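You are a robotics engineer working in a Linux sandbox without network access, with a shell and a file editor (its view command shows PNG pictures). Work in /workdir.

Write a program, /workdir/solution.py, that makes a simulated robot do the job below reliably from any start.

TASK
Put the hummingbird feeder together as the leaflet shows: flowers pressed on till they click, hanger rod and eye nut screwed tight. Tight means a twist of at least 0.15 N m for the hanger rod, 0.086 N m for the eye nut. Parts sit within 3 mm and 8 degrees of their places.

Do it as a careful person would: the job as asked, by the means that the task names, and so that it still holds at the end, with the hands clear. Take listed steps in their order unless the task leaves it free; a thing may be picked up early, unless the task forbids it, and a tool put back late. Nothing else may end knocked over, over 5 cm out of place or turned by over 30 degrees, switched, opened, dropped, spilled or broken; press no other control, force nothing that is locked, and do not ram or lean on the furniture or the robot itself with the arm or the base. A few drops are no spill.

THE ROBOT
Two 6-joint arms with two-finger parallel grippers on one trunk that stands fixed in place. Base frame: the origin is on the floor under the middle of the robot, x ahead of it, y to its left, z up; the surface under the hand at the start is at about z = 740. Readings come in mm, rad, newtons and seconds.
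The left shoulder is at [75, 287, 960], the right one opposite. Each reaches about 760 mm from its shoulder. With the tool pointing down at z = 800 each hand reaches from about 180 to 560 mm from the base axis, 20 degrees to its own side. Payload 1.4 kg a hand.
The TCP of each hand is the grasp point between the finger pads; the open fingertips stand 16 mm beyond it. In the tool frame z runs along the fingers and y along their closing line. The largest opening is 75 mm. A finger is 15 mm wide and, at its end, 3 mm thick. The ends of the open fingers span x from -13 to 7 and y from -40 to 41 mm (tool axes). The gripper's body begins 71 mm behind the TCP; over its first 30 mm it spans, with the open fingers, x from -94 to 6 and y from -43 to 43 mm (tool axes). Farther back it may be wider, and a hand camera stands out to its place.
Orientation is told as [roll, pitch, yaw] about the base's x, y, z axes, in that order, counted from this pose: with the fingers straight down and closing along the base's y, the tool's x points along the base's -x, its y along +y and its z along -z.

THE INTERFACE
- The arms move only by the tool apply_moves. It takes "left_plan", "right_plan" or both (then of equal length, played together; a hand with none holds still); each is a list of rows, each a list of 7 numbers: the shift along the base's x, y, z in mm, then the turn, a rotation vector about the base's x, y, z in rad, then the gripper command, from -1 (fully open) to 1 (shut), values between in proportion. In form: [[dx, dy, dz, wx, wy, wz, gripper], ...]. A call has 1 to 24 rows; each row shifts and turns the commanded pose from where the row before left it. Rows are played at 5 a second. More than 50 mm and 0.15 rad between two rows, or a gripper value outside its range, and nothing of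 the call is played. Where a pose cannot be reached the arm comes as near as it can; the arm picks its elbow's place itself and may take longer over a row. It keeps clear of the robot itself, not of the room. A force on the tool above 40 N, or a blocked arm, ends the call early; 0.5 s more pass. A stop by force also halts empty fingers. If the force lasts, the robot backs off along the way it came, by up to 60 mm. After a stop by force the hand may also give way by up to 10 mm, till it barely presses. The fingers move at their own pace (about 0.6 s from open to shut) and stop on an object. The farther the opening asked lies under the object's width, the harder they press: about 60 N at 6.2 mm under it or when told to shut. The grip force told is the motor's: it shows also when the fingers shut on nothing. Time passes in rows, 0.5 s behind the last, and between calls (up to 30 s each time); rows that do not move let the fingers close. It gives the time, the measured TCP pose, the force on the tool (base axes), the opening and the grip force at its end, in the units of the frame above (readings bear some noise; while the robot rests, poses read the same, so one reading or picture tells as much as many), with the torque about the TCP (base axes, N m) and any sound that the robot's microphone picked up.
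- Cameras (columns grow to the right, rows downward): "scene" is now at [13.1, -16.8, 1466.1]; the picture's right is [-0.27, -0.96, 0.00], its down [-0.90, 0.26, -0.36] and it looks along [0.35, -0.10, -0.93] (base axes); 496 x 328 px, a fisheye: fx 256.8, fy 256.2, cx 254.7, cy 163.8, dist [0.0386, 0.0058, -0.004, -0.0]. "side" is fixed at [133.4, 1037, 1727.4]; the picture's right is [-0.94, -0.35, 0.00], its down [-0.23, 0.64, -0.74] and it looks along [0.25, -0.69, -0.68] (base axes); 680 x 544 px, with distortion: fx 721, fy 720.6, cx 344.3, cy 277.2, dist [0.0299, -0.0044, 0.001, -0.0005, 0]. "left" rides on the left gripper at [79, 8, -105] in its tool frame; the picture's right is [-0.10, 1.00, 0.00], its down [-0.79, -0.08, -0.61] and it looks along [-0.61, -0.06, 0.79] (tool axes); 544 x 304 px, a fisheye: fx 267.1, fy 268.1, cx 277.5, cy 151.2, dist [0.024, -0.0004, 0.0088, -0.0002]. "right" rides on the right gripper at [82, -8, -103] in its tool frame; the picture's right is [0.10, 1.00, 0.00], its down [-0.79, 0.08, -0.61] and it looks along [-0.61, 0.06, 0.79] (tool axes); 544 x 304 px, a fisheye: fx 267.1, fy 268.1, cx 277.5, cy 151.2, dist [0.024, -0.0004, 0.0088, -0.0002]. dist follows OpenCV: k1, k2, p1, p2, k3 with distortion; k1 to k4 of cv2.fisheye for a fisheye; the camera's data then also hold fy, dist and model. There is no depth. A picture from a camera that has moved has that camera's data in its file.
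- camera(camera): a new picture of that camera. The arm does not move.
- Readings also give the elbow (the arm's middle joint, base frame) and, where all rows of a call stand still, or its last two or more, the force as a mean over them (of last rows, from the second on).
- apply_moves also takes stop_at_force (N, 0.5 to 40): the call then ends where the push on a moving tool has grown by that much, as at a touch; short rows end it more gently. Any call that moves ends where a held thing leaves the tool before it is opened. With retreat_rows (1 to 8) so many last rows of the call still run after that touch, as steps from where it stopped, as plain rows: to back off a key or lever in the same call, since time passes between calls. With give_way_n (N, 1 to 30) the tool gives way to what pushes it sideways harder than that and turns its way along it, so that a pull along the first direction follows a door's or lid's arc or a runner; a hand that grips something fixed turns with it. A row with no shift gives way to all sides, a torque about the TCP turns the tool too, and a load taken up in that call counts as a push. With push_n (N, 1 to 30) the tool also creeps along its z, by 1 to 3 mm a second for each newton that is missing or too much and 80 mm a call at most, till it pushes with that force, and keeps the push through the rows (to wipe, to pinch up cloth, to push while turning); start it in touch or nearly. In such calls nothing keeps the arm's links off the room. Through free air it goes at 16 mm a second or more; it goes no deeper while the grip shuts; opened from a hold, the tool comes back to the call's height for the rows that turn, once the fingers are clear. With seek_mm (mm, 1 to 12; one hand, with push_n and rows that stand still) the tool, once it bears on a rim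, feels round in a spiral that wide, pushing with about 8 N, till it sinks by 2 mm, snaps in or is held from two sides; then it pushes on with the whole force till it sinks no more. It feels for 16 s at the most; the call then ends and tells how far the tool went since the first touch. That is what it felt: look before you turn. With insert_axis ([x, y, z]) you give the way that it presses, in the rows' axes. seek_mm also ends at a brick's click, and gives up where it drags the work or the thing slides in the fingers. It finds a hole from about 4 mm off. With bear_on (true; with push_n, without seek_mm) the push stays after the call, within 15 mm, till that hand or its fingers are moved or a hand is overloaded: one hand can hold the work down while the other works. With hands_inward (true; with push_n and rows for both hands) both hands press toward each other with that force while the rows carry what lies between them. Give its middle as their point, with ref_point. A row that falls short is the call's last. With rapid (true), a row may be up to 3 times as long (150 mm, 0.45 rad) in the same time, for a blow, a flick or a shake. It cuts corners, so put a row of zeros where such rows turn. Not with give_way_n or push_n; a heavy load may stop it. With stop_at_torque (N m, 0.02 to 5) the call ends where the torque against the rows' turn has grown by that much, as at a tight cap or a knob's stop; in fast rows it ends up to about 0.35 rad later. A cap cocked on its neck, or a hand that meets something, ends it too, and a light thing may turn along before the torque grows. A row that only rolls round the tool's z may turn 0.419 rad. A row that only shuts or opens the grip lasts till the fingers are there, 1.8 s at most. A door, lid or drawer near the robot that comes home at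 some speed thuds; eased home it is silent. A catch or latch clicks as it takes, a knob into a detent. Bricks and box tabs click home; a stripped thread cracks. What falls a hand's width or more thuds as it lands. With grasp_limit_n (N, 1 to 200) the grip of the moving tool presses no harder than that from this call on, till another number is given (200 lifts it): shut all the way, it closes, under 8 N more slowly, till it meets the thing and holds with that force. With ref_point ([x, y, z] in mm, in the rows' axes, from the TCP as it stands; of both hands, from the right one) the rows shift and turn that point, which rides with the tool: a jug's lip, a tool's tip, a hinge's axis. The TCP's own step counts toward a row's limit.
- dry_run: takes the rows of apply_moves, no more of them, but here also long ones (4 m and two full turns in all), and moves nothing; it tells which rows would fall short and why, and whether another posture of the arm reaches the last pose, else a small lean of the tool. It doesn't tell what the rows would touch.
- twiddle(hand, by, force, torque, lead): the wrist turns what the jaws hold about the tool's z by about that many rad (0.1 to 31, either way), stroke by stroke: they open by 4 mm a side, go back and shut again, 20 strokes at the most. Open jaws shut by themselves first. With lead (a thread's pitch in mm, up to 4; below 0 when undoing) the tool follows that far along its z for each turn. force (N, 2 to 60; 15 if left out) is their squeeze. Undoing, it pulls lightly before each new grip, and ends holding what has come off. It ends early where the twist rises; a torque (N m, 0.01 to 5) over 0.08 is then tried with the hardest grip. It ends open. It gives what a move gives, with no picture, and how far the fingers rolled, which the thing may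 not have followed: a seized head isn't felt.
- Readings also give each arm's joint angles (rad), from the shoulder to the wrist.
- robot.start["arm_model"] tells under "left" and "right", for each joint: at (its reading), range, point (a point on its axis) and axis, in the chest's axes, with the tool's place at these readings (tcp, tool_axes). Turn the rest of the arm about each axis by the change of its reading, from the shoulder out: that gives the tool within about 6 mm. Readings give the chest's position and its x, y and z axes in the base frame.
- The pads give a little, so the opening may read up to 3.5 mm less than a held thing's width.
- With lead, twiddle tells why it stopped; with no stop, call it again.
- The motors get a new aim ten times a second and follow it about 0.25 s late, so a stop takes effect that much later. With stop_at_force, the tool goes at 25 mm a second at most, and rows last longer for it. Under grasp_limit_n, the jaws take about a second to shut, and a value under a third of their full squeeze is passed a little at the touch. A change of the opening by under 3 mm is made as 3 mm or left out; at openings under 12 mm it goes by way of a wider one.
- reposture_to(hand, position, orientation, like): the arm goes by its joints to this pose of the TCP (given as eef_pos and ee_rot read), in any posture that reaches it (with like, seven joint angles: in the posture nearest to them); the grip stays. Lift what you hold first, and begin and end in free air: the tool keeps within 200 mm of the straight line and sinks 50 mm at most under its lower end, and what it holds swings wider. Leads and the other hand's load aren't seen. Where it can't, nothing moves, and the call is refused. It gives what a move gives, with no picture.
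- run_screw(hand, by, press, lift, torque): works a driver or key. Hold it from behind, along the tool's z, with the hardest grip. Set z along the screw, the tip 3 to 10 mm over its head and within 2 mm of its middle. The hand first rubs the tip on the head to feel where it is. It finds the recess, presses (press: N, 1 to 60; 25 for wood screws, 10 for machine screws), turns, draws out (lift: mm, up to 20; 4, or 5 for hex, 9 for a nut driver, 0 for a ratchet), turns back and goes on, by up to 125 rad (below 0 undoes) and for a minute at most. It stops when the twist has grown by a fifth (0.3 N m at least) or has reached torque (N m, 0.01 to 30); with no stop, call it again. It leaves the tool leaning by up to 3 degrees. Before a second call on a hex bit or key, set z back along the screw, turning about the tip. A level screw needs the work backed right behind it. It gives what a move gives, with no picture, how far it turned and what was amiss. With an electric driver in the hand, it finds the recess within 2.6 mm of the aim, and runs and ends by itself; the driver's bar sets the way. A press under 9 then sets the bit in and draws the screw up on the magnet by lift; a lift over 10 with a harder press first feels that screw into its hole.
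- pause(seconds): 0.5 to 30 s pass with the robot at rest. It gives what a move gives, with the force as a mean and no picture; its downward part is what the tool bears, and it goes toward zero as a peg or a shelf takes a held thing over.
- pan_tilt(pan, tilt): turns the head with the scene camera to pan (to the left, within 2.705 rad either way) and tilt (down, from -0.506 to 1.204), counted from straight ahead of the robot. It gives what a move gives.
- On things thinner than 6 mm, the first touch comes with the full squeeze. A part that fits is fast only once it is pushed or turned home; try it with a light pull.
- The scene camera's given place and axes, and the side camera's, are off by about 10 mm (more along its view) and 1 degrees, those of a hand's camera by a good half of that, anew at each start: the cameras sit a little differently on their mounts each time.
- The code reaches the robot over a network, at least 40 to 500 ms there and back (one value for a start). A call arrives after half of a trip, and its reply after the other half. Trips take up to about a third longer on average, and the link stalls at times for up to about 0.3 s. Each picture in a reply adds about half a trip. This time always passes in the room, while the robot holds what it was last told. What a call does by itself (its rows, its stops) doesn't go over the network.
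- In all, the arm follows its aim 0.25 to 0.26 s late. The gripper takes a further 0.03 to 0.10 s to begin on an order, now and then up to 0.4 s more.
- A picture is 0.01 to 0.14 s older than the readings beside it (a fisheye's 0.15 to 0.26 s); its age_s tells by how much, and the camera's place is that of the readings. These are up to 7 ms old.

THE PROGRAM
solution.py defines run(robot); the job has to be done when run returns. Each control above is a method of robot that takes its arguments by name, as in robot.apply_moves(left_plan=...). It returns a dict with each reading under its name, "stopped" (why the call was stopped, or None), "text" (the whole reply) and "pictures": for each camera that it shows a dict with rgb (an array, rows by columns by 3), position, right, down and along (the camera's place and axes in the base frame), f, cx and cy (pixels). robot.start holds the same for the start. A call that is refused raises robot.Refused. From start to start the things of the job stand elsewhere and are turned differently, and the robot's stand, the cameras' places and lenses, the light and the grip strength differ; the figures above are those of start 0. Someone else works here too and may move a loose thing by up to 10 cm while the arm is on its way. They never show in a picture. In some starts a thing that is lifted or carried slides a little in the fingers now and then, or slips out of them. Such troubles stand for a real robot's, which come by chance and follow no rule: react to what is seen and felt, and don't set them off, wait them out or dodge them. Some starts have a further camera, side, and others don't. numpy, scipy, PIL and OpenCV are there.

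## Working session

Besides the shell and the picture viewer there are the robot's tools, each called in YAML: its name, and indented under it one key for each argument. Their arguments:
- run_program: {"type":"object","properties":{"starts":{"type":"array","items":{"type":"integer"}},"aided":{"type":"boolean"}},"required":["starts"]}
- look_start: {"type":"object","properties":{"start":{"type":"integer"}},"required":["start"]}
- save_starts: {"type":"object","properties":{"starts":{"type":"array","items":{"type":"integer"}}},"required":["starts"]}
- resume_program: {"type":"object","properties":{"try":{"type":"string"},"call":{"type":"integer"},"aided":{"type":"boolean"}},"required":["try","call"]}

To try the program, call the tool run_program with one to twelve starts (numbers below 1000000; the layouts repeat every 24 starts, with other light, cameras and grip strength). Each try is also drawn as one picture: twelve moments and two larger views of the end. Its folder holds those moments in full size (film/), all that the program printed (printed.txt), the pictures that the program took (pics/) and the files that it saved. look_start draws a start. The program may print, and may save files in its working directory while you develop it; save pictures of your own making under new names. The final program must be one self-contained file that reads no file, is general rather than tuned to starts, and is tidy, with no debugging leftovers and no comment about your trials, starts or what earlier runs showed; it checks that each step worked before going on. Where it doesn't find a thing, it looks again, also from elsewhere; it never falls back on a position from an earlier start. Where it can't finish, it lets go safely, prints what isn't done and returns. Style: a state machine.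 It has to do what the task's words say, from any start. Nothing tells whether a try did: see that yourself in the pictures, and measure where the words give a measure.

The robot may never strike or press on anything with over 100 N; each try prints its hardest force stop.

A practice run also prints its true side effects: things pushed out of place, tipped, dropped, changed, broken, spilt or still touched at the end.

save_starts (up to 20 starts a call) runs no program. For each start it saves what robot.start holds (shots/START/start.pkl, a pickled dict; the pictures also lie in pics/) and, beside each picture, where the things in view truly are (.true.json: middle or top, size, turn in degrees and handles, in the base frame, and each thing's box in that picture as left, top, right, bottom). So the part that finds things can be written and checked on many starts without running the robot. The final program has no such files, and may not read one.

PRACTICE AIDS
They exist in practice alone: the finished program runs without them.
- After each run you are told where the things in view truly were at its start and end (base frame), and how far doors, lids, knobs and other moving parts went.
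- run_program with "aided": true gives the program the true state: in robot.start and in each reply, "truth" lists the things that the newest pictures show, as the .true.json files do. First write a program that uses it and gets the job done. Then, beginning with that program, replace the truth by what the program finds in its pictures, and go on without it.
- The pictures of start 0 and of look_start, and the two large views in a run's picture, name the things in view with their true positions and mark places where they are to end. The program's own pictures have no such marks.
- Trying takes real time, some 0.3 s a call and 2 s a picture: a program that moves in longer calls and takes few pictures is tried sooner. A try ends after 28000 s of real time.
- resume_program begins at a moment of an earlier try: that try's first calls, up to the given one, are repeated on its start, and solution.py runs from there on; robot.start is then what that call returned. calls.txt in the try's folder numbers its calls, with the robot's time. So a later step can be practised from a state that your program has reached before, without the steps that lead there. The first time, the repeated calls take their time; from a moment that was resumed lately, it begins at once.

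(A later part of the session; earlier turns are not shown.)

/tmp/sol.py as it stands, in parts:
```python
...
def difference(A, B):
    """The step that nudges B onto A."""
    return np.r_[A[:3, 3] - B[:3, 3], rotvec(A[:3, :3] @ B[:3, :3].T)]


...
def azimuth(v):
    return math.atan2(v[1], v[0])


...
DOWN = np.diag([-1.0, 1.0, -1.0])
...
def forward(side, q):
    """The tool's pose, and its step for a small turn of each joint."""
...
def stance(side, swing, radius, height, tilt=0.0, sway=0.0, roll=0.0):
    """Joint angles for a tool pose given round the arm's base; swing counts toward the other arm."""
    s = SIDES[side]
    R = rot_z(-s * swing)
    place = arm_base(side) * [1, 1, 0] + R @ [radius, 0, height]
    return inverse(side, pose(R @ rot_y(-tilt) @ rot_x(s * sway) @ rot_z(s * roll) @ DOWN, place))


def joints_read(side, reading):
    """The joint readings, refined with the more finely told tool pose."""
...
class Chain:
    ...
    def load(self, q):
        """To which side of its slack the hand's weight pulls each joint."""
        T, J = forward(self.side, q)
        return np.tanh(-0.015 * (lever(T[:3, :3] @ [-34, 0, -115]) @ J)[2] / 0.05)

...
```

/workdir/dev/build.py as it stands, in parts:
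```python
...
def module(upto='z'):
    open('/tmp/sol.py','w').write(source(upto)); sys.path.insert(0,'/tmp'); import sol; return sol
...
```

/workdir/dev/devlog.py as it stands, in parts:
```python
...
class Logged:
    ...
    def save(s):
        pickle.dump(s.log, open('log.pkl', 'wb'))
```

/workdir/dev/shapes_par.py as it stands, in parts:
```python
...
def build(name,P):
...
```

```bash
cd /workdir && cat dev/build.py dev/devlog.py dev/replay.py dev/t_survey.py dev/mont.py solution.py | grep -v '^$' | head -220; cat shots/0/*scene*.true.json 2>/dev/null | head -c 2500; ls shots/0 shots/0/*
```

```text
import glob,sys
def source(upto='z'): return ''.join(open(f).read() for f in sorted(glob.glob('/workdir/src/p*.py')) if f.split('/')[-1][:2]<=upto)
def module(upto='z'):
    open('/tmp/sol.py','w').write(source(upto)); sys.path.insert(0,'/tmp'); import sol; return sol
if __name__=='__main__':
    open('/workdir/solution.py','w').write(source()+''.join(open('/workdir/dev/'+f).read() for f in sys.argv[1:]))
# DEV-ONLY: call log
import pickle, time, traceback
class Logged:
    def __init__(s, robot):
        s._r = robot; s.start = robot.start; s.Refused = robot.Refused; s.log = [('start', {}, s.slim(robot.start))]; s.notes = []
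    def slim(s, r):
        r = dict(r); r['pictures'] = {k: {a: b for a, b in p.items() if a != 'rgb'} for k, p in r.get('pictures', {}).items()}
        return r
    def __getattr__(s, n):
        f = getattr(s._r, n)
        def g(**kw):
            r = f(**kw); s.log.append((n, kw, s.slim(r))); return r
        return g
    def save(s):
        pickle.dump(s.log, open('log.pkl', 'wb'))
import pickle,cv2,numpy as np,glob
def load(d):
    L=pickle.load(open(d+'/log.pkl','rb')); files={c:sorted(glob.glob(f'{d}/pics/*_{c}.png'),key=lambda f:int(f.split('/')[-1].split('_')[0])) for c in('left','right','scene','side')}
    for i,(n,k,r) in enumerate(L):
        for c,p in r.get('pictures',{}).items():
            if files[c]: p['file']=files[c].pop(0)
    return L
def pic(p):
    return dict(p,rgb=cv2.imread(p['file'])[:,:,::-1].copy())
import sys,time; import build; build.module('p5'); from sol import *; from replay import *
np.set_printoptions(precision=1,suppress=True,linewidth=170)
NAME={'nectar dish':DISH,'perch ring':RING,'feeder cover':COVER,'rain guard':GUARD,'ant moat':MOAT,'feeding flower':FLOWER,'hanger rod':ROD,'eye nut':NUT}
def errs(w,truth):
    o=[]
    for b in w.bodies:
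        if b.lost: o.append(b.kind.name[:4]+':LOST'); continue
        c=act(b.T,b.kind.middle); t=min((t for t in truth if NAME.get(t['name']) is b.kind),key=lambda t:norm(c[:2]-t['centre'][:2])); e=c[:2]-t['centre'][:2]
        o.append(f"{b.kind.name.split()[-1][:4]}:{e[0]:.0f},{e[1]:.0f}"+(f"/{np.degrees(wrap(azimuth(b.T[:3,0])-np.radians(t['yaw'])+{COVER:.32,FLOWER:-.94}.get(b.kind,0),b.kind.period if b.kind is not NUT else 2*PI)):.0f}" if b.turn_known else ''))
    return ' '.join(o)
def draw(view,lines,scale=2):
    im=cv2.resize(np.uint8(view.rgb[:,:,::-1]),None,fx=scale,fy=scale,interpolation=cv2.INTER_CUBIC)
    for uv,ok in lines:
        for p,k in zip(uv,ok): cv2.circle(im,tuple(int(x) for x in np.round(((p+0.5)*scale-0.5)*16)),14,(255,0,255) if k>.3 else (255,128,0),-1,cv2.LINE_AA,4)
    return im
if __name__=='__main__':
  V=len(sys.argv)==2
  for st in sys.argv[1:]:
    L=load(f'/workdir/runs/011_start{st}'); w=World(L[0][2]); S=Sight(w); last=L[0][2]; truth=L[-1][2]['truth']; n=0; t0=time.time(); cnt=[]
    for b in w.bodies: b.rest=int(b.kind is NUT); b.socketed=b.kind is ROD
    oldfit=Sight.fit; FL=[]
    def f(self,view,cam,body,T,C):
        r=oldfit(self,view,cam,body,T,C); FL.append((body,r,T)); return r
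    Sight.fit=f
    for name,kw,r in L[1:]:
        if name!='camera':
            last=r
            for s in SIDES: w.follow(s,joints_read(s,r))
            continue
        c=kw['camera']; p=pic(r['pictures'][c]); n+=1; FL.clear(); t1=time.time()
        if n<=4:
            ok=S.locate_camera(S.view(c,p),last[c+'_gripper_width'])
            if V or not ok: print(c,'mount',ok,w.chains[c].x[Chain.MOUNT]*[1,1,1,1e3,1e3,1e3])
            continue
        v=S.view(c,p,last.get(c+'_gripper_width')); seen=S.track(v); k=len(FL); lost=[b for b in w.bodies if b.lost]
        if lost: S.search(v,lost)
        cnt.append(f'{len(seen)}/{sum(r.count>0 for b,r,T in FL[:k])}')
        if V: print(c,f'{time.time()-t1:.1f}s',' '.join(f'{b.kind.name.split()[-1][:4]}:{r.score:.2f}/{r.surprise:.1f}' for b,r,T in FL[:k]),'\n    ',errs(w,truth))
        if n==6 and not V: print(st,'head',errs(w,truth))
    Sight.fit=oldfit
    print(st,f'{time.time()-t0:.0f}s',errs(w,truth),*cnt)
import sys, cv2, numpy as np
# usage: mont.py out cols scale rot files...
out, cols, sc, rot = sys.argv[1], int(sys.argv[2]), float(sys.argv[3]), int(sys.argv[4])
ims=[]
for f in sys.argv[5:]:
    crop=None
    if ':' in f: f,c=f.split(':'); crop=list(map(int,c.split(',')))
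    im=cv2.imread(f)
    if crop: im=im[crop[1]:crop[3],crop[0]:crop[2]]
    if rot: im=im[::-1,::-1]
    im=cv2.resize(im,None,fx=sc,fy=sc,interpolation=cv2.INTER_CUBIC)
    cv2.putText(im,f.split('/')[-1][:-4],(3,12),0,0.45,(0,255,255),1)
    ims.append(im)
h=max(i.shape[0] for i in ims); w=max(i.shape[1] for i in ims)
ims=[cv2.copyMakeBorder(i,0,h-i.shape[0],0,w-i.shape[1],0) for i in ims]
while len(ims)%cols: ims.append(np.zeros_like(ims[0]))
cv2.imwrite(out,np.vstack([np.hstack(ims[i:i+cols]) for i in range(0,len(ims),cols)]))
"""Put the hummingbird feeder together.
A Kalman filter learns the arms' true geometry and the parts' poses from the outlines seen by the cameras.
A state machine then takes the parts in the leaflet's order, fits each one and checks it by sight and feel.
Lengths are in mm, angles in rad, poses are 4 x 4 matrices.
"""
import itertools
import math
import cv2
import numpy as np
PI = math.pi
TABLE_Z = 740.0
UP = np.array([0.0, 0.0, 1.0])
SIDES = {"left": 1, "right": -1}
# ---------------------------------------------------------------- rigid motions
def norm(v):
    return float(np.linalg.norm(v))
def unit(v):
    v = np.asarray(v, float)
    return v / np.maximum(np.linalg.norm(v, axis=-1, keepdims=True), 1e-12)
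def wrap(angle, period=2 * PI):
    return (angle + period / 2) % period - period / 2
def skew(v):
    return np.array([[0.0, -v[2], v[1]], [v[2], 0.0, -v[0]], [-v[1], v[0], 0.0]])
def rotation(vector):
    return cv2.Rodrigues(np.array(vector, float))[0]
def rotvec(R):
    v = np.array([R[2, 1] - R[1, 2], R[0, 2] - R[2, 0], R[1, 0] - R[0, 1]]) / 2
    sine, cosine = norm(v), (np.trace(R) - 1) / 2
    if sine < 1e-6:
        return v if cosine > 0 else PI * unit((R + np.eye(3))[np.argmax(np.diag(R))])
    return v * math.atan2(sine, cosine) / sine
def rot_x(a):
    return rotation([a, 0, 0])
def rot_y(a):
    return rotation([0, a, 0])
def rot_z(a):
    return rotation([0, 0, a])
def turn_onto(a, b):
    """The smallest rotation that takes direction a to direction b."""
    axis = np.cross(a, b)
    angle = math.atan2(norm(axis), np.dot(a, b))
    return rotation((unit(axis) if norm(axis) > 1e-9 else unit(np.cross(a, [0.6, 0.8, 0]))) * angle)
def pose(R=None, t=(0, 0, 0)):
    T = np.eye(4)
    if R is not None:
        T[:3, :3] = R
    T[:3, 3] = t
    return T
def inv(T):
    return pose(T[:3, :3].T, -T[:3, :3].T @ T[:3, 3])
def act(T, points):
    return np.asarray(points, float) @ T[:3, :3].T + T[:3, 3]
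def shifted(T, by):
    return pose(T[:3, :3], T[:3, 3] + by)
def nudged(T, step):
    """T shifted by step[:3] and turned by step[3:] about its own origin."""
    return pose(rotation(step[3:]) @ T[:3, :3], T[:3, 3] + step[:3])
def difference(A, B):
    """The step that nudges B onto A."""
    return np.r_[A[:3, 3] - B[:3, 3], rotvec(A[:3, :3] @ B[:3, :3].T)]
def lever(offset):
    """Carries a small step over to a point that lies at this offset."""
    M = np.eye(6)
    M[:3, 3:] = -skew(offset)
    return M
def both(R):
    return np.kron(np.eye(2), R)
def lean(T):
    """The angle between a pose's z axis and the vertical."""
    return math.acos(min(1.0, max(-1.0, T[2, 2])))
def azimuth(v):
    return math.atan2(v[1], v[0])
def circle(radius, count, z=0.0):
    a = np.arange(count) * 2 * PI / count
    return np.c_[radius * np.cos(a), radius * np.sin(a), np.full(count, z)]
# ---------------------------------------------------------------- arm kinematics
DOWN = np.diag([-1.0, 1.0, -1.0])
Q_HOME = np.array([0, 0, PI / 2, PI / 2, PI / 2, 0])
Q_LOW = np.array([-2.583, -1.535, 0.26, -1.535, 0.035, -2.059])
Q_HIGH = np.array([3.019, 2.059, 3.054, 1.535, 3.106, 2.059])
JOINT_POINTS = np.array([[60, 0, 919], [80, 0, 960], [80, 0, 1224], [325, 0, 1284], [325, 0, 1210], [325, 0, 1174.7]])
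def arm_base(side):
    return np.array([60.0, 300.0 * SIDES[side], 919.0])
def forward(side, q):
    """The tool's pose, and its step for a small turn of each joint."""
    s = SIDES[side]
    axes = np.array([[0, 0, -s], [0, 1, 0], [0, 1, 0], [0, 1, 0], [s, 0, 0], [0, 0, s]], float)
    points = JOINT_POINTS + [0, 300 * s, 0]
    T = np.eye(4)
    for j in range(6):
        R = rotation(axes[j] * (q[j] - Q_HOME[j]))
        joint = pose(R, points[j] - R @ points[j])
        points[j], axes[j] = act(T, points[j]), T[:3, :3] @ axes[j]
        T = T @ joint
    T = T @ pose(DOWN, [281, 300 * s, 1043.7])
    return T, np.vstack([np.cross(axes, T[:3, 3] - points).T, axes.T])
def inverse(side, T):
    """Joint angles for one pose or a stack of poses; NaN where the arm is too short."""
    s = SIDES[side]
    R = T[..., :3, :3]
    wrist = T[..., :3, 3] - 44 * R[..., 0] - 166.3 * R[..., 2] - [60, 300 * s, 960]
    swing = np.arctan2(wrist[..., 1], wrist[..., 0])
    cos, sin = np.cos(swing)[..., None], np.sin(swing)[..., None]
    ahead, across = cos * R[..., 0, :] + sin * R[..., 1, :], cos * R[..., 1, :] - sin * R[..., 0, :]
    pitch = np.arctan2(-ahead[..., 2], -R[..., 2, 2])
    sway = np.arcsin(np.clip(across[..., 2], -1, 1))
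    roll = np.arctan2(-across[..., 0], across[..., 1])
    out = np.hypot(wrist[..., 0], wrist[..., 1]) - 20 + 74 * np.sin(pitch)
    up = wrist[..., 2] + 74 * np.cos(pitch)
    span, upper, fore = np.hypot(out, up), 264.0, math.hypot(245, 60)
    with np.errstate(invalid="ignore"):
        shoulder = np.arctan2(out, up) - np.arccos((upper ** 2 + span ** 2 - fore ** 2) / (2 * upper * span))
        elbow = np.arccos((span ** 2 - upper ** 2 - fore ** 2) / (2 * upper * fore)) - math.atan2(245, 60)
    return np.stack([-s * swing, shoulder, PI / 2 + elbow, PI / 2 + pitch - shoulder - elbow,
                     PI / 2 + s * sway, s * roll], -1)
def slack(q):
    """How far the joints are from their limits; negative where they are out of reach."""
    return np.nan_to_num(np.minimum(q - Q_LOW, Q_HIGH - q), nan=-1.0).min(-1)
def stance(side, swing, radius, height, tilt=0.0, sway=0.0, roll=0.0):
    """Joint angles for a tool pose given round the arm's base; swing counts toward the other arm."""
    s = SIDES[side]
    R = rot_z(-s * swing)
    place = arm_base(side) * [1, 1, 0] + R @ [radius, 0, height]
    return inverse(side, pose(R @ rot_y(-tilt) @ rot_x(s * sway) @ rot_z(s * roll) @ DOWN, place))
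def joints_read(side, reading):
    """The joint readings, refined with the more finely told tool pose."""
    q = np.array(reading[side + "_joint angles"])[[0, 1, 3, 4, 5, 6]]
    roll, pitch, yaw = reading[side + "_ee_rot"]
    told = pose(rot_z(yaw) @ rot_y(pitch) @ rot_x(roll) @ DOWN, reading[side + "_eef_pos"])
    T, J = forward(side, q)
    weight = 1 / np.array([0.05] * 3 + [3e-4] * 3)
    A = np.vstack([J * weight[:, None], np.eye(6) / 3e-4])
shots/0/start.pkl

shots/0:
pics
start.pkl

shots/0/pics:
000_left.json
000_left.png
000_left.true.json
000_right.json
000_right.png
000_right.true.json
000_scene.json
000_scene.png
000_scene.true.json
000_side.json
000_side.png
000_side.true.json
```

View /workdir/start0/pics/000_scene.png

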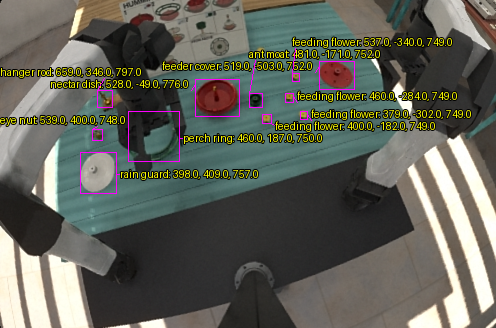

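View /workdir/start0/pics/000_side.png

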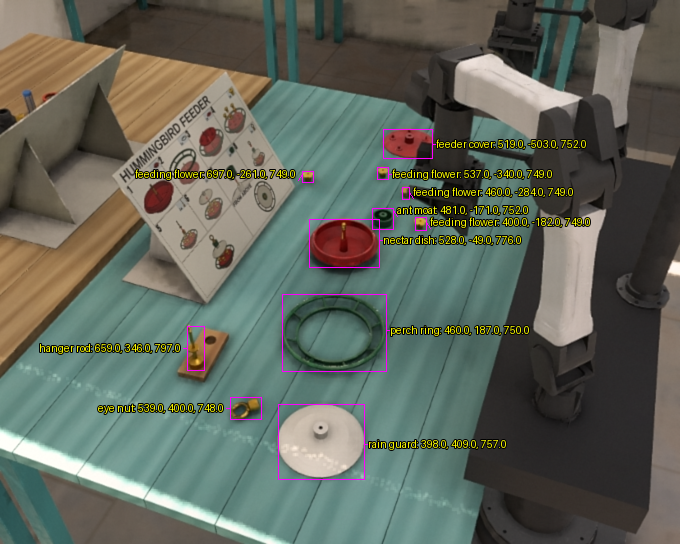

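```bash
cd /workdir && python - <<'E'
import pickle,sys
L=pickle.load(open('runs/011_start25/log.pkl','rb'))
for n,k,r in L[:8]: print(n,{a:(b if not hasattr(b,'__len__') or len(str(b))<80 else '...') for a,b in k.items()},list(r.get('pictures',{})))
n,k,r=[x for x in L if x[0]=='apply_moves'][1]
print([k for k in r]); print(r['text'][:1500])
print(L[-1][2]['truth'][:3])
E
cat dev/slip.py dev/press.py | head -60; sed -n '/^def run/,$p' solution.py
```

```text
start {} ['scene', 'right', 'left', 'side']
reposture_to {'hand': 'left', 'position': '...', 'orientation': [0, 0, 1.15], 'like': '...'} []
camera {'camera': 'left'} ['left']
apply_moves {'left_plan': '...'} []
camera {'camera': 'left'} ['left']
apply_moves {'left_plan': '...'} []
reposture_to {'hand': 'right', 'position': '...', 'orientation': [0, 0, -1.15], 'like': '...'} []
camera {'camera': 'right'} ['right']
['stopped', 'text', 't', 'left_eef_pos', 'left_ee_rot', 'left_force', 'left_mean force', 'left_moment', 'left_gripper_width', 'left_gripper_force', 'left_joint angles', 'left_elbow', 'right_eef_pos', 'right_ee_rot', 'right_force', 'right_mean force', 'right_moment', 'right_gripper_width', 'right_gripper_force', 'right_joint angles', 'right_elbow', "left joints allow a turn about the tool's z of", 'chest position', 'chest axes', 'head pan, tilt', 'truth', 'pictures']
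t: 5.2
left_eef_pos: [162.9, 531.5, 998.1]
left_ee_rot: [0.005, 0.0, 1.155]
left_force: [1.7, 1.9, -0.3]
left_mean force: [1.21, 2.23, 0.66]
left_moment: [0.07, 0.0, 0.04]
left_gripper_width: 74.6
left_gripper_force: 0.1
left_joint angles: [-1.148, 0.098, 0.0, 1.651, 1.393, 1.576, 0.005]
left_elbow: [79.1, 341.9, 1223.1]
right_eef_pos: [297.0, -148.2, 1026.5]
right_ee_rot: [0.007, 0.005, 0.014]
right_force: [0.8, 0.4, -0.6]
right_mean force: [-0.02, -0.04, -0.1]
right_moment: [0.02, 0.01, -0.03]
right_gripper_width: 74.9
right_gripper_force: 0.0
right_joint angles: [0.492, 0.199, 0.0, 1.421, 1.522, 1.562, 0.478]
right_elbow: [124.0, -266.0, 1219.1]
left joints allow a turn about the tool's z of: [2.094, -2.094]
chest position: [-0.1, -0.0, 959.9]
chest axes: [[1.0, 0.0, 0.0], [0.0, 1.0, 0.0], [0.0, 0.0, 1.0]]
head pan, tilt: [-0.108, 1.093]
[{'name': 'nectar dish', 'centre': [487.0, 57.0, 776.0], 'size': [146.0, 146.0, 73.0], 'yaw': -96.0, 'tilt': 0, 'foot_top_z': [740.0, 813.0]}, {'name': 'perch ring', 'centre': [435.0, 281.0, 750.0], 'size': [192.0, 192.0, 20.0], 'yaw': -110.0, 'tilt': 0, 'foot_top_z': [740.0, 760.0]}, {'name': 'feeder cover', 'centre': [301.0, 2.0, 752.0], 'size': [132.0, 132.0, 24.0], 'yaw': 68.0, 'tilt': 0, 'foot_top_z': [740.0, 764.0]}]
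import pickle,numpy as np
from kin import *
np.set_printoptions(precision=1,suppress=True,linewidth=170)
for st in (0,21):
    L=pickle.load(open(f'../runs/009_start{st}/log.pkl','rb'))
    print('start',st)
    # steps: lag after move vs. whether moved
    prev=L[0][2]; rows=[]
    for tag,Q,q,t,f in L[1:]:
        if tag=='step': rows.append(np.c_[(Q[-1]-prev)*1e3,(q-prev)*1e3])
        prev=q
    rows=np.array(rows)
    for j in range(6):
        a=rows[:,j]; a=a[np.argsort(a[:,0])]
        print('J',j+1,' '.join(f'{x:.0f}:{y:.1f}' for x,y in a[::2]))
    d=np.array([5,16,15,10,9,12])
    for tg in ('app1','app3'):
        A=np.array([(Q[-1]-q)*1e3 for tag,Q,q,t,f in L if tag==tg]); S=np.array([np.sign(Q[-1]-Q[0]) for tag,Q,q,t,f in L if tag==tg])
        print(tg,'pos mean',np.array([A[S[:,j]>0,j].mean() for j in range(6)]),'sd',np.array([A[S[:,j]>0,j].std() for j in range(6)]),'neg',np.array([A[S[:,j]<0,j].mean() for j in range(6)]))
    A=np.array([(Q[-1]-q)*1e3 for tag,Q,q,t,f in L if tag=='dith']); print('dith',A.mean(0),A.std(0))
import pickle,sys
from kin import *
np.set_printoptions(precision=1,suppress=True,linewidth=190)
L=pickle.load(open(sys.argv[1],'rb')); s='left'
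def qq(r):
    q=np.array(r[s+'_joint angles'])[[0,1,3,4,5,6]]; p,R,P,A=fk(s,q,True)
    J=np.vstack([np.cross(A,p-P).T/0.05,A.T/3e-4,np.eye(6)/3e-4])
    e=np.r_[(r[s+'_eef_pos']-p)/0.05,Rot.from_matrix(rpy2R(r[s+'_ee_rot'])@R.T).as_rotvec()/3e-4,np.zeros(6)]
    return q+np.linalg.lstsq(J,e,rcond=None)[0]
p=np.array(L[0][2][s+'_eef_pos'],float); R=rpy2R(L[0][2][s+'_ee_rot'])
for n,kw,r in L[1:]:
    if n!='apply_moves': continue
    for row in kw['left_plan']: p=p+row[:3]; R=rv(row[3:6])@R
    q=qq(r); pp,_,P,A=fk(s,q,True); tau=np.cross(A,pp-P)@r[s+'_force']/1e3+A@r[s+'_moment']
    print(f"{r['t']:.1f}",round(p[2]),pp,(ik(s,p,R)-q)*1e3,np.array(r[s+'_force']),np.array2string(tau,precision=2),{k:v for k,v in kw.items() if k!='left_plan'} or '',r['stopped'] or '')
for n,kw,r in L[1:]:
    if len(kw)>1: print([k for k in r if not k.startswith(('left','right'))], r['text'].split('head pan')[-1])
def run(robot):
    robot=Logged(robot)
    try: go(robot)
    finally: robot.save()
def go(robot):
    cmd={s:joints_read(s,robot.start) for s in SIDES}; grip={s:-1 for s in SIDES}
    def move(s,q,g=-1):
        n=1
        while True:
            Ts=[forward(s,cmd[s]+(q-cmd[s])*k/n)[0] for k in range(n+1)]; D=[difference(b,a) for a,b in zip(Ts,Ts[1:])]
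            if max(max(norm(d[:3])/48,norm(d[3:])/0.148) for d in D)<1: break
            n+=1
        rows=[[*d,g] for d in D]+[[0]*6+[g]]*2; cmd[s]=q
        for i in range(0,len(rows),24): r=robot.apply_moves(**{s+'_plan':rows[i:i+24]})
        if r['stopped']: print(r['stopped'])
    for s in SIDES:
        q=stance(s,-1.15,250,1000); T=forward(s,q)[0]; M=T[:3,:3]@DOWN
        r=robot.reposture_to(hand=s,position=list(T[:3,3]),orientation=[0,0,azimuth(M[:,0])],like=list(np.insert(q,2,0))); cmd[s]=q
        robot.camera(camera=s); move(s,q,0.5); robot.camera(camera=s); move(s,q)
    for pan in (0.4,-0.4):
        robot.pan_tilt(pan=pan,tilt=1.0); robot.camera(camera='scene')
    for s in SIDES:
        for a in ((-0.35,250,950,0,0,-0.5),(0.15,380,930,0.15,0.3,0.4),(0.75,280,950,0,-0.2,-0.3),(0.65,420,900,0,0.1,0.5)):
            move(s,stance(s,*a)); robot.camera(camera=s)
        move(s,stance(s,0.4,300,1000)); move(s,stance(s,-1.15,250,1000))
    robot.pan_tilt(pan=0,tilt=0.9)
```

```bash
cd /workdir && cat > dev/x_settle.py <<'E'

def run(robot):
    robot=Logged(robot)
    try: go(robot)
    finally: robot.save()
def go(robot):
    s='left'; cmd={}; rng=np.random.default_rng(1); out=[]
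    def play(Q,g=-1):
        Ts=[forward(s,q)[0] for q in [cmd[s]]+list(Q)]; cmd[s]=Q[-1]
        r=robot.apply_moves(**{s+'_plan':[[*difference(b,a),g] for a,b in zip(Ts,Ts[1:])]}); return joints_read(s,r)
    q0=stance(s,0.8,400,830); T=forward(s,q0)[0]; M=T[:3,:3]@DOWN
    q=stance(s,0.8,400,960); T=forward(s,q)[0]
    robot.reposture_to(hand='right',position=[163,-530,1000],orientation=[0,0,-1.15],like=list(np.insert(stance('right',-1.15,250,1000),2,0)))
    robot.reposture_to(hand=s,position=list(T[:3,3]),orientation=[0,0,azimuth(M[:,0])],like=list(np.insert(q,2,0))); cmd[s]=q
    q0=stance(s,0.8,400,880)
    play(np.linspace(q,q0,8)[1:])
    LAG=np.array([6,21,11,11,11,11])*1e-3; way=np.array([1,1,-1,1,1,1.])
    for tag,back,n in (('a',12e-3,1),('b',12e-3,3),('c',12e-3,8),('d',30e-3,4),('e',6e-3,4)):
        for k in range(12):
            t=q0+rng.uniform(-6e-3,6e-3,6); a=t-way*(LAG+back); b=t+way*LAG
            Q=[a,a,a]+([b] if n==1 else list(np.linspace(t+way*(LAG-back),b,n)))+[b]
            out.append((tag,b,play(Q)))
    for k in range(30):
        b=cmd[s]+way*1e-3; out.append(('s',b,play([b,b])))
    for k in range(20):
        b=cmd[s]+way*1.5e-3; out.append(('k',b,play([b+way*8e-3,b,b])))
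    pickle.dump(out,open('out.pkl','wb'))
E
python dev/build.py devlog.py x_settle.py
```

```text
(no output)
```

run_program:
  starts: [0,3]

```text
start 0: the program ran to its end; ended at 187 s after 113 calls; force stops 0; side effects: none; picture: runs/012_start0/film.png
truly, at the start (base frame, mm): nectar dish middle [528.0, -49.0, 776.0], turned -84.0 degrees; perch ring middle [460.0, 187.0, 750.0], turned -101.0 degrees; feeder cover middle [519.0, -503.0, 752.0], turned 17.0 degrees; rain guard middle [398.0, 409.0, 757.0], turned 158.0 degrees; ant moat middle [481.0, -171.0, 752.0], turned 84.0 degrees; feeding flower middle [400.0, -182.0, 749.0], turned 77.0 degrees; feeding flower middle [460.0, -284.0, 749.0], turned 69.0 degrees; feeding flower middle [537.0, -340.0, 749.0], turned -39.0 degrees; feeding flower middle [379.0, -302.0, 749.0], turned 66.0 degrees; feeding flower middle [697.0, -261.0, 749.0], turned 22.0 degrees; hanger rod middle [659.0, 346.0, 797.0], turned -86.0 degrees; eye nut middle [539.0, 400.0, 748.0], turned 129.0 degrees
truly, at the end (base frame, mm): nectar dish middle [528.0, -49.0, 776.0], turned -84.0 degrees; perch ring middle [460.0, 187.0, 750.0], turned -101.0 degrees; feeder cover middle [519.0, -503.0, 752.0], turned 17.0 degrees; rain guard middle [398.0, 409.0, 757.0], turned 158.0 degrees; ant moat middle [481.0, -171.0, 752.0], turned 84.0 degrees; feeding flower middle [400.0, -182.0, 749.0], turned 77.0 degrees; feeding flower middle [460.0, -284.0, 749.0], turned 69.0 degrees; feeding flower middle [537.0, -340.0, 749.0], turned -39.0 degrees; feeding flower middle [379.0, -302.0, 749.0], turned 66.0 degrees; feeding flower middle [697.0, -261.0, 749.0], turned 22.0 degrees; hanger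 rod middle [659.0, 346.0, 797.0], turned -86.0 degrees; eye nut middle [539.0, 400.0, 748.0], turned 129.0 degrees

start 3: the program ran to its end; ended at 201 s after 113 calls; force stops 0; side effects: none; picture: runs/012_start3/film.png
truly, at the start (base frame, mm): nectar dish middle [435.0, -14.0, 776.0], turned 147.0 degrees; perch ring middle [457.0, 215.0, 750.0], turned -90.0 degrees; feeder cover middle [483.0, -263.0, 752.0], turned -159.0 degrees; rain guard middle [411.0, 457.0, 757.0], turned 66.0 degrees; ant moat middle [660.0, -163.0, 752.0], turned -50.0 degrees; feeding flower middle [366.0, -414.0, 749.0], turned 44.0 degrees; feeding flower middle [659.0, -296.0, 749.0], turned 67.0 degrees; feeding flower middle [678.0, -49.0, 749.0], turned 177.0 degrees; feeding flower middle [568.0, -398.0, 749.0], turned -103.0 degrees; feeding flower middle [304.0, -238.0, 749.0], turned 169.0 degrees; hanger rod middle [652.0, 367.0, 797.0], turned -60.0 degrees; eye nut middle [646.0, 53.0, 748.0], turned -70.0 degrees
truly, at the end (base frame, mm): nectar dish middle [435.0, -14.0, 776.0], turned 147.0 degrees; perch ring middle [457.0, 215.0, 750.0], turned -90.0 degrees; feeder cover middle [483.0, -263.0, 752.0], turned -159.0 degrees; rain guard middle [411.0, 457.0, 757.0], turned 66.0 degrees; ant moat middle [660.0, -163.0, 752.0], turned -50.0 degrees; feeding flower middle [366.0, -414.0, 749.0], turned 44.0 degrees; feeding flower middle [659.0, -296.0, 749.0], turned 67.0 degrees; feeding flower middle [678.0, -49.0, 749.0], turned 177.0 degrees; feeding flower middle [568.0, -398.0, 749.0], turned -103.0 degrees; feeding flower middle [304.0, -238.0, 749.0], turned 169.0 degrees; hanger rod middle [652.0, 367.0, 797.0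], turned -60.0 degrees; eye nut middle [646.0, 53.0, 748.0], turned -70.0 degrees
```

```bash
cd /workdir && python - <<'E'
import pickle,numpy as np
np.set_printoptions(precision=1,suppress=True,linewidth=190)
for st in (0,3):
    o=pickle.load(open(f'runs/012_start{st}/out.pkl','rb'))
    for tag in 'abcde':
        A=np.array([(b-q)*1e3 for t,b,q in o if t==tag]); print(st,tag,A.mean(0),A[1:].std(0))
    for tag in 'sk':
        A=np.array([q*1e3 for t,b,q in o if t==tag]); D=np.diff(A,axis=0)
        for j in range(6): print(tag,j+1,D[:,j])
E
```

```text
0 a [  3.8  22.9 -18.3  13.3  11.7  12. ] [2.5 4.  7.8 5.6 1.7 2.3]
0 b [  4.   22.5 -16.4  10.7  12.8  10. ] [1.8 2.7 4.1 3.9 1.7 2.8]
0 c [ 1.4 18.3 -8.6  2.5 12.5  7.1] [1.7 4.2 7.3 5.5 0.9 2.9]
0 d [-1.  16.5 -2.6 -4.6 15.3  3.5] [1.  3.  3.9 3.3 1.1 1.2]
0 e [ -0.4  16.6 -11.    2.6  16.3   1.8] [1.1 2.7 6.  5.4 2.4 1.3]
s 1 [ 1.3  0.   0.5  0.   0.4  4.9  0.2  0.   1.7  1.   0.   0.   5.3  0.   0.  -0.1  0.8  0.   4.8 -0.1  0.   0.4  0.   2.2  2.8 -0.4  0.9  0.   0. ]
s 2 [ 0.2  0.   0.   0.   0.6 -0.4 -0.   0.   5.3  0.2  0.   0.   2.2  0.   0.   2.4 -0.1  0.   4.7  1.2  0.  -0.2  0.   3.   8.7 -0.   2.   0.   0. ]
s 3 [  0.    0.   -0.    0.    0.2  -3.6  -0.2   0.  -10.3  -0.1   0.    0.   -1.3   0.    0.   -0.1   0.3   0.   -8.6  -0.2   0.    0.1   0.   -2.7 -16.2  -0.1  -1.    0.    0. ]
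s 4 [-0.1  0.  -0.   0.  -0.8  5.2 -0.4  0.   6.1 -0.2  0.   0.   5.1  0.   0.   0.1 -1.   0.  10.  -0.2  0.   0.2  0.  -0.5 13.3  1.6  1.   0.   0. ]
s 5 [ 0.5  0.  -0.2  0.   0.1  9.1  0.9  0.  -1.1  0.1  0.   0.   6.1  0.   0.  -0.2 -0.1  0.   5.7  0.   0.  -0.1  0.  -0.3  4.7 -0.1  0.9  0.   0. ]
s 6 [-0.3  0.   0.3  0.  -0.8  7.4  0.6  0.  -0.1  0.5  0.   0.   7.6  0.   0.   1.   0.9  0.  -0.2 -0.1  0.   0.2  0.   2.2  6.3  0.8  1.5  0.   0. ]
k 1 [ 4.   0.2  0.7  0.3  2.   0.6  4.5 -1.1  1.6  2.1  1.1  1.9  1.   1.6  2.3  1.5  0.1  2.6  1. ]
k 2 [ 0.1  3.5 -0.1  0.2  0.6  0.   0.1  3.4  1.1  2.9  5.7  0.2 -0.   2.2  0.3  5.   0.1  0.8  2.7]
k 3 [ 0.1 -8.6 -0.2 -0.5 -1.3  0.  -0.1 -0.4  0.2 -3.5 -7.8 -0.5  0.4 -1.8 -0.8 -3.4 -0.1 -0.6 -1.3]
k 4 [ 0.5  5.2  0.   1.   0.2  0.   0.   4.8  0.6  2.2  5.  -0.3  0.6  5.2 -0.3  3.6 -0.  -0.1  1.6]
k 5 [ 7.8  0.8  0.2  1.6  3.5  1.8  3.3 -0.6 -0.3  1.1  1.9  2.   1.5  0.8  1.2  1.5  0.2  5.1 -0. ]
k 6 [ 5.5  0.6  0.3  2.2  0.   0.3  3.3  2.9 -0.6 -0.4  5.5 -0.1  0.5  5.4  0.2 -0.3  3.6 -0.7  0.4]
3 a [  4.4  22.1 -19.3  10.4  11.6   8.8] [1.4 2.5 3.4 2.4 1.9 2.4]
3 b [  4.   21.5 -17.8   9.7  12.1   7. ] [1.2 3.4 5.1 4.7 1.1 1.9]
3 c [  2.2  18.6 -10.5   2.5  13.    3.8] [1.8 3.8 8.3 6.9 2.  3.1]
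3 d [-1.  18.4 -7.  -2.3 14.6  0.3] [0.9 3.3 4.8 3.3 1.  1.8]
3 e [ -0.6  20.1 -13.    2.7  14.1  -0.5] [1.1 3.1 5.2 5.7 1.8 1.7]
s 1 [ 0.2  0.   1.2  0.   1.   0.   1.8  4.5 -0.1  0.9 -0.5  0.   4.1  0.2  0.   0.   2.9  0.6  3.2  0.3  0.1  0.   0.8  0.   2.4  2.3 -0.3  0.   1.6]
s 2 [-0.2  0.   5.5  0.   0.1  0.   0.3  3.6 -0.   0.1  5.4 -0.3  0.1 -0.   0.   0.  -0.3  0.2  2.4  2.5  3.7  0.   0.   0.   0.7 11.7  0.1  0.   0.2]
s 3 [ -0.1   0.  -15.2   0.1  -0.1   0.    0.2  -1.6   0.   -0.2  -5.1   0.2  -0.3   0.1   0.    0.   -0.2  -0.4  -2.2  -5.8  -3.    0.   -0.    0.    0.4 -20.4   0.2   0.    0.2]
s 4 [ 0.7  0.  12.9  1.  -0.1  0.  -0.2  2.5  0.  -0.2  5.4  0.3  1.   0.1  0.   0.   0.2 -0.2  4.1  1.3  1.6  0.  -0.   0.  -0.9 18.6 -1.4  0.   0.7]
s 5 [ 0.1  0.  -0.5 -0.   0.3  0.  -0.   7.7 -0.1  0.3 -0.1 -0.   1.1  1.   0.   0.  -0.  -0.2  8.2 -0.1 -0.2  0.   0.2  0.   0.7  3.3  0.6  0.   1.9]
s 6 [ 0.1  0.   1.2  0.  -0.6  0.   1.4 10.3  0.5  1.4 -1.2  0.   1.5  0.1  0.   0.   2.9  0.3  1.5  0.2  0.6  0.   1.3  0.   1.8  1.6  4.3  0.   0.8]
k 1 [-0.1  2.7  1.7  0.2  0.7  0.   3.6  1.1  1.5  4.1  1.1 -1.2  1.8  3.1  1.  -0.1  0.8  1.4  2.9]
k 2 [-0.   6.3  3.4 -0.2  0.7  0.  -0.5  6.1  0.2  0.2  0.1  7.7  0.1  0.9 -0.3  3.9  0.4  0.2  1. ]
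k 3 [  0.1  -9.1  -4.    0.   -0.3   0.    0.6  -3.7   0.2   0.1  -0.1 -11.1   0.2  -0.    0.8  -3.7   0.    0.1  -0.4]
k 4 [ 0.1  6.3  3.2 -1.8  3.   0.  -0.9  3.4  0.9 -0.  -0.1  8.8  0.  -0.1 -0.7  5.2  0.3 -0.7  1.5]
k 5 [-0.2  3.   3.9 -0.   0.7  0.   2.9  0.4  0.1  5.2  0.2 -0.3  1.3  5.5 -0.3  0.6  0.9  0.1  3.8]
k 6 [ 1.   0.8  3.8  0.1  0.4  0.   1.8  5.  -0.3  2.1 -0.   2.4  0.9  1.6  0.6  5.4 -0.7  1.6  2.5]
```

```bash
cd /workdir && sed -n 20,22p runs/012_start0/calls.txt | cut -c1-600; ls runs/012_start0; python - <<'E'
import pickle,numpy as np,sys
sys.path.insert(0,'dev'); import build; build.module('p1'); from sol import *
np.set_printoptions(precision=1,suppress=True,linewidth=190)
for st in (0,3):
    o=pickle.load(open(f'runs/012_start{st}/out.pkl','rb'))
    for t,b,q in (o[:60] if st==0 else o[20:48]):
        print(t,(b-q)*1e3,difference(forward('left',b)[0],forward('left',q)[0])*[1,1,1,1e3,1e3,1e3])
E
```

```text
20 32.9 s apply_moves
21 34.9 s apply_moves
22 36.9 s apply_moves
calls.txt
film
film.png
log.pkl
out.pkl
pics
printed.txt
solution.py
a [  2.3  20.5 -19.6  16.   10.6   9.1] [ 0.3  0.4 -3.  19.6  3.9  6.7]
a [  4.7  21.  -20.1  12.6  14.   11.3] [ 0.6 -0.7 -3.3 19.4 -0.9  6.5]
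a [ 1.9 15.4 -8.7  8.3 13.2 10.4] [ 0.1  1.3 -3.7 20.1  0.8  8.3]
a [ -0.5  19.6 -15.5  10.8  10.7   9.8] [ 1.2  1.  -3.8 18.2  2.5 10.2]
a [  2.3  23.6 -22.5  16.7  10.6  10.1] [ 0.5  0.  -3.6 20.3  4.5  7.6]
a [  3.3  22.9 -10.5  10.8   8.7  13.1] [-1.4  0.8 -6.  22.8  9.7  9.7]
a [  8.5  27.7 -22.9  16.9  14.6  15.2] [-1.1 -1.2 -5.1 25.7  4.6  6.7]
a [  4.7  29.6 -36.8  22.6  12.9  11.4] [ 1.5 -1.9 -2.7 20.1  1.3  6.5]
a [  2.6  20.5 -16.2  12.5  11.2  13.1] [ 0.   0.3 -3.9 20.1  3.5 10.2]
a [ 6.5 22.2 -8.9  1.6 11.8 17.8] [-0.8 -1.2 -6.5 19.   1.6 11.1]
a [  2.2  23.3 -15.5  10.3   9.9  10.4] [ 0.2  0.2 -5.2 19.9  5.3  8. ]
a [  6.6  28.6 -22.1  20.5  11.7  12.8] [-1.7 -0.  -5.4 27.7 10.3  6. ]
b [  4.2  22.5 -20.7  13.3  13.1  14.2] [ 0.4 -0.6 -3.7 19.9  0.8 10. ]
b [ 5.4 19.  -8.8  5.6 14.1  9.3] [-0.5  0.2 -5.1 21.2  0.6  3.6]
b [  4.9  20.4 -11.3   6.5  14.9  11.8] [-0.   0.1 -5.1 21.6 -0.1  6.7]
b [  5.5  21.4 -14.4  14.7  13.    8.2] [-1.2  0.6 -4.6 24.7  5.7  2.7]
b [  4.3  22.3 -16.9   8.5  14.4   8.8] [ 0.8 -0.4 -4.6 20.2 -0.7  4.2]
b [  2.1  19.5 -12.6   5.9  11.4  14.7] [ 0.6 -0.1 -4.5 17.2  0.4 12.4]
b [  2.9  24.2 -17.9  12.   11.9  10.6] [ 0.4  0.1 -5.  21.4  3.9  7.8]
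b [  3.2  22.2 -17.7  11.2  11.    6.8] [ 0.5 -0.1 -4.3 19.   2.9  3.6]
b [  6.3  21.1 -14.7   9.2  14.2   9.5] [-0.3 -0.5 -4.6 21.2  0.4  3. ]
b [  4.4  23.7 -18.2   9.4  11.4   9. ] [ 0.4 -0.8 -4.9 18.7  2.1  4.6]
b [  5.2  29.  -24.5  19.   14.2  12.7] [-0.3 -0.1 -5.1 26.9  5.7  7.3]
b [ -0.3  24.3 -19.3  12.8   9.5   3.8] [ 1.3  0.8 -4.7 19.5  5.4  4. ]
c [  3.6  23.9 -18.6  13.1  11.1   5.1] [ 0.2  0.1 -4.7 20.9  4.7  1.3]
c [  2.2  23.2 -17.5   5.8  13.2  12.1] [ 1.7 -0.6 -5.  17.6 -1.8  9.8]
c [  4.5  23.5 -18.8  12.7  13.4  12.4] [ 0.1 -0.3 -4.5 21.9  2.3  7.7]
c [  1.6  18.4 -11.2   1.7  13.7   7.3] [ 1.8  0.  -4.6 15.9 -3.9  5.5]
c [ 2.8 20.  -8.7  2.5 12.8  9.2] [ 0.5  0.3 -5.7 18.9  0.3  6.1]
c [ 0.8 15.8 -7.7  1.3 11.4  3.1] [ 1.4  0.6 -4.4 14.7 -1.7  2.2]
c [  2.2  21.7 -12.    2.7  13.7   6.7] [ 1.4  0.1 -5.7 18.6 -1.4  4.3]
c [ 0.5 18.9 -5.9  3.7 12.4  3.9] [ 0.7  1.7 -5.8 20.7  2.4  3.1]
c [ 0.1 15.6 -5.   1.6 11.4  6.6] [ 0.9  1.3 -4.9 16.8  0.2  6.3]
c [  0.8   9.6   8.2 -10.5  12.3   7.4] [ 0.6  1.3 -5.8 13.8 -3.9  6.4]
c [-1.3 16.8 -6.9 -1.  11.2  6.2] [ 2.1  0.9 -5.  14.2 -2.2  7.3]
c [-1.2 12.1  1.  -3.9 13.3  4.8] [ 1.5  2.  -5.  15.9 -3.2  5.7]
d [ 0.1 13.5 -2.9 -0.4 13.8  6.8] [ 1.3  1.5 -4.5 17.  -2.9  6.4]
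d [-0.9 16.8 -2.2 -8.8 15.3  3.2] [ 2.9  0.9 -6.3 14.8 -7.   3.9]
d [ 0.4 12.   3.8 -7.1 15.7  3.8] [ 1.4  1.8 -5.7 17.2 -5.2  3.3]
d [-2.5 21.5 -8.9  1.7 14.3  0.8] [ 2.6  2.1 -6.2 20.2 -0.6  3. ]
d [-2.7 19.5 -4.3 -1.5 15.   4.6] [ 2.4  2.3 -6.6 20.2 -1.3  7.2]
d [-0.1 17.9 -3.8 -4.  16.   3.2] [ 2.2  1.4 -6.2 18.3 -4.6  3. ]
d [-0.5 19.6 -6.2 -3.  16.   1.2] [ 2.6  1.3 -6.4 18.7 -4.3  1.5]
d [-1.1 14.  -0.4 -8.1 15.7  3.9] [ 2.7  1.4 -5.6 15.  -7.5  4.7]
d [-1.7 18.  -6.  -2.2 14.   3.7] [ 2.6  1.4 -5.7 16.8 -3.4  5.3]
d [-2.2 11.7  4.3 -7.6 14.9  2.1] [ 2.1  2.5 -5.7 16.4 -4.9  4. ]
d [-0.4 15.8 -1.6 -8.6 15.3  3.9] [ 2.7  0.9 -6.1 14.6 -7.3  4.2]
d [-0.2 17.2 -3.2 -5.8 18.3  4.1] [ 2.7  1.4 -6.1 18.7 -7.6  4. ]
e [-0.3 14.8 -1.8 -4.4 11.3  2.4] [ 1.6  1.1 -5.5 14.1 -2.2  2.6]
e [-0.3 13.9  0.  -5.1 14.8 -0. ] [ 1.9  1.7 -5.5 16.6 -4.6 -0.1]
e [-2.  13.1 -5.6 -4.1 19.1  2.2] [  3.8   1.6  -4.   15.6 -11.5   3.9]
e [  1.5  20.9 -10.8   3.7  16.7   1.1] [ 1.8  1.2 -5.6 21.5 -2.6 -0.6]
e [ -2.3  18.2 -14.5   2.7  14.8   1.6] [ 3.7  0.9 -3.8 14.9 -6.3  3.7]
e [ -1.1  17.1 -12.    2.5  15.1   1. ] [ 3.   1.  -3.9 15.9 -5.6  2. ]
e [ -0.   18.7 -15.3   6.3  12.7   2.8] [ 2.3  0.5 -3.7 15.7 -2.5  2.7]
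e [-1.4 16.9 -6.3 -3.8 15.4  2.6] [ 3.   1.2 -5.3 15.6 -6.4  3.7]
e [  0.4  13.  -10.    6.8  18.1   2.8] [ 2.   1.8 -2.6 19.7 -6.4  2. ]
e [ -0.2  14.8 -14.7   5.8  19.6   2.8] [  3.4   1.2  -2.4  17.8 -10.    2.6]
e [  0.6  20.8 -18.1   7.8  21.    3.2] [ 3.2  1.1 -3.8 22.2 -7.8  2.2]
e [ -0.1  17.6 -22.4  13.   17.7  -1.1] [ 3.4  0.9 -1.5 18.1 -7.1 -1.3]
b [  1.2  21.6 -13.6   9.8  10.4   4. ] [ 0.5  1.  -5.  20.1  4.8  2.6]
b [ 3.1 14.3 -7.4  1.8 10.7  6.8] [ 0.5 -0.1 -3.8 13.8 -1.7  3.6]
b [  4.8  22.6 -24.1  13.   14.2   7.6] [ 1.3 -1.2 -3.1 18.2 -2.5  2.4]
b [  2.7  22.9 -18.6   9.3  12.5   5.8] [ 1.3 -0.3 -4.5 18.5  0.3  3. ]
c [  5.5  26.  -28.1  16.9  13.3   6. ] [ 1.  -1.3 -3.4 20.   0.7  0.3]
c [  3.8  22.2 -19.1   6.2  13.3   9. ] [ 1.6 -1.3 -4.2 16.  -3.4  4.9]
c [  2.3  21.6 -18.7   8.6  13.8   7.7] [ 1.7 -0.3 -4.  17.9 -2.   5.2]
c [ -1.1  20.4 -14.8   7.1   7.7   5. ] [ 1.6  0.5 -4.4 14.5  3.1  6. ]
c [  4.6  20.3 -13.6   2.7  14.6   2.7] [ 1.4 -0.7 -4.8 16.9 -4.  -2.3]
c [ 2.7 13.5  1.4 -7.8 11.3  5.6] [ 0.7  0.1 -5.8 13.  -3.3  2.7]
c [  3.6  20.  -14.8   7.6  14.2   1.9] [ 1.1  0.1 -4.2 19.  -1.4 -1.9]
c [  0.   19.9 -12.7   7.3  12.6   3.6] [ 1.5  1.2 -4.6 19.2  0.8  3.4]
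c [ 2.7 18.1 -8.8  2.4 14.6  5.4] [ 1.   0.5 -5.  18.6 -2.3  2.5]
c [ 0.7 15.3 -1.6 -6.2 12.4  0.4] [ 1.7  0.7 -5.7 14.  -3.7 -0.5]
c [ -0.2   8.9   6.7 -12.3  12.5  -1.3] [ 1.8  1.3 -5.3 11.1 -6.8 -1.3]
c [ 1.5 16.5 -2.2 -2.7 15.5  0.1] [ 1.4  1.5 -5.9 19.1 -3.1 -1.8]
d [ -0.8  22.7 -14.9   3.2  17.4  -0.7] [ 3.4  1.1 -5.4 20.  -4.9 -0.2]
d [-0.4 15.8 -3.8 -3.1 15.2 -1. ] [ 2.3  1.5 -5.4 16.9 -4.8 -0.8]
d [-0.6 17.2 -6.2 -4.2 12.4 -0.6] [ 2.6  0.6 -5.4 13.5 -4.2 -0.1]
d [-1.3 12.2  0.7 -8.2 14.   3.9] [ 2.4  1.3 -5.2 13.1 -7.   4.8]
d [-1.2 17.8 -5.  -5.3 14.5 -0.6] [ 2.9  1.2 -6.  15.4 -5.2  0.4]
d [ 0.9 21.3 -9.4  1.3 16.1  0.6] [ 2.1  1.2 -6.1 20.6 -2.4 -0.4]
d [-2.5 19.8 -8.7 -3.6 14.3  0.1] [ 3.6  1.1 -5.9 15.3 -5.1  2.4]
d [ -1.8  22.4 -10.5  -1.   13.7  -1.9] [ 3.1  1.2 -6.4 17.3 -2.3 -0.4]
d [-2.1 17.3 -4.3 -2.1 13.9  2.6] [ 2.4  1.8 -5.8 17.4 -2.6  4.5]
d [-0.6 12.8  3.3 -7.7 13.6 -0.7] [ 1.7  1.8 -5.9 15.5 -3.9 -0.3]
d [ -0.7  21.4 -12.9   1.8  15.5   2.7] [ 2.9  0.9 -5.4 18.2 -4.1  3.2]
d [ -0.6  20.7 -11.7   1.3  14.5  -1.1] [ 2.8  1.  -5.4 17.5 -3.3 -0.8]
```

```bash
cd /workdir && python - <<'E'
import pickle,numpy as np,sys
sys.path.insert(0,'dev'); import build; build.module('p1'); from sol import *
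np.set_printoptions(precision=2,suppress=True,linewidth=190)
for st in (0,3):
    L=pickle.load(open(f'runs/012_start{st}/log.pkl','rb')); o=pickle.load(open(f'runs/012_start{st}/out.pkl','rb'))
    mv=[(k['left_plan'],r) for n,k,r in L if n=='apply_moves']
    E=np.array([difference(forward('left',b)[0],forward('left',q)[0]) for t,b,q in o])*[1,1,1,1e3,1e3,1e3]
    print('raw sd',E[:60].std(0))
    for dp,dr in ((0.01,1e-4),(0.1,1e-3),(0.5,2e-3),(1,1e-2),(.05,5e-4)):
        u=np.array([dp]*3+[dr]*3); c=np.cumsum([ (np.round(np.array(p)[:,:6]/u)*u-np.array(p)[:,:6]).sum(0) for p,r in mv],0)[1:]*[1,1,1,1e3,1e3,1e3]
        print(dp,dr,(E+c)[:60].std(0),c[59])
E
```

```text
raw sd [1.33 0.92 1.09 3.05 4.69 2.9 ]
0.01 0.0001 [1.39 0.92 1.07 4.25 5.14 2.43] [ 0.12 -0.    0.07 -4.39 -1.61  2.86]
0.1 0.001 [ 0.72  0.66  1.02 21.96  3.5   2.44] [ -3.98  -1.4    0.18 -44.69  16.79   1.06]
0.5 0.002 [ 7.16  6.48  4.94 24.51  3.61  6.52] [-21.68 -15.9   -0.72 -70.69   5.79 -12.94]
1 0.01 [ 29.7    5.43  10.01 127.93  38.57  11.81] [  80.32    2.6    30.78 -332.69 -122.21  -24.94]
0.05 0.0005 [1.15 0.77 1.28 3.03 2.87 2.26] [-0.23  0.05  1.93  4.81  8.29  6.06]
raw sd [1.13 1.03 1.   2.64 3.24 2.45]
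0.01 0.0001 [1.18 1.02 0.96 3.4  3.59 2.  ] [ 0.12 -0.    0.07 -4.39 -1.61  2.86]
0.1 0.001 [ 0.69  0.55  0.69 20.72  4.38  2.27] [ -3.98  -1.4    0.18 -44.69  16.79   1.06]
0.5 0.002 [ 7.36  6.34  4.75 23.41  3.52  5.96] [-21.68 -15.9   -0.72 -70.69   5.79 -12.94]
1 0.01 [ 29.5    5.47   9.49 126.91  37.68  11.26] [  80.32    2.6    30.78 -332.69 -122.21  -24.94]
0.05 0.0005 [0.94 0.86 0.85 2.96 2.7  2.11] [-0.23  0.05  1.93  4.81  8.29  6.06]
```

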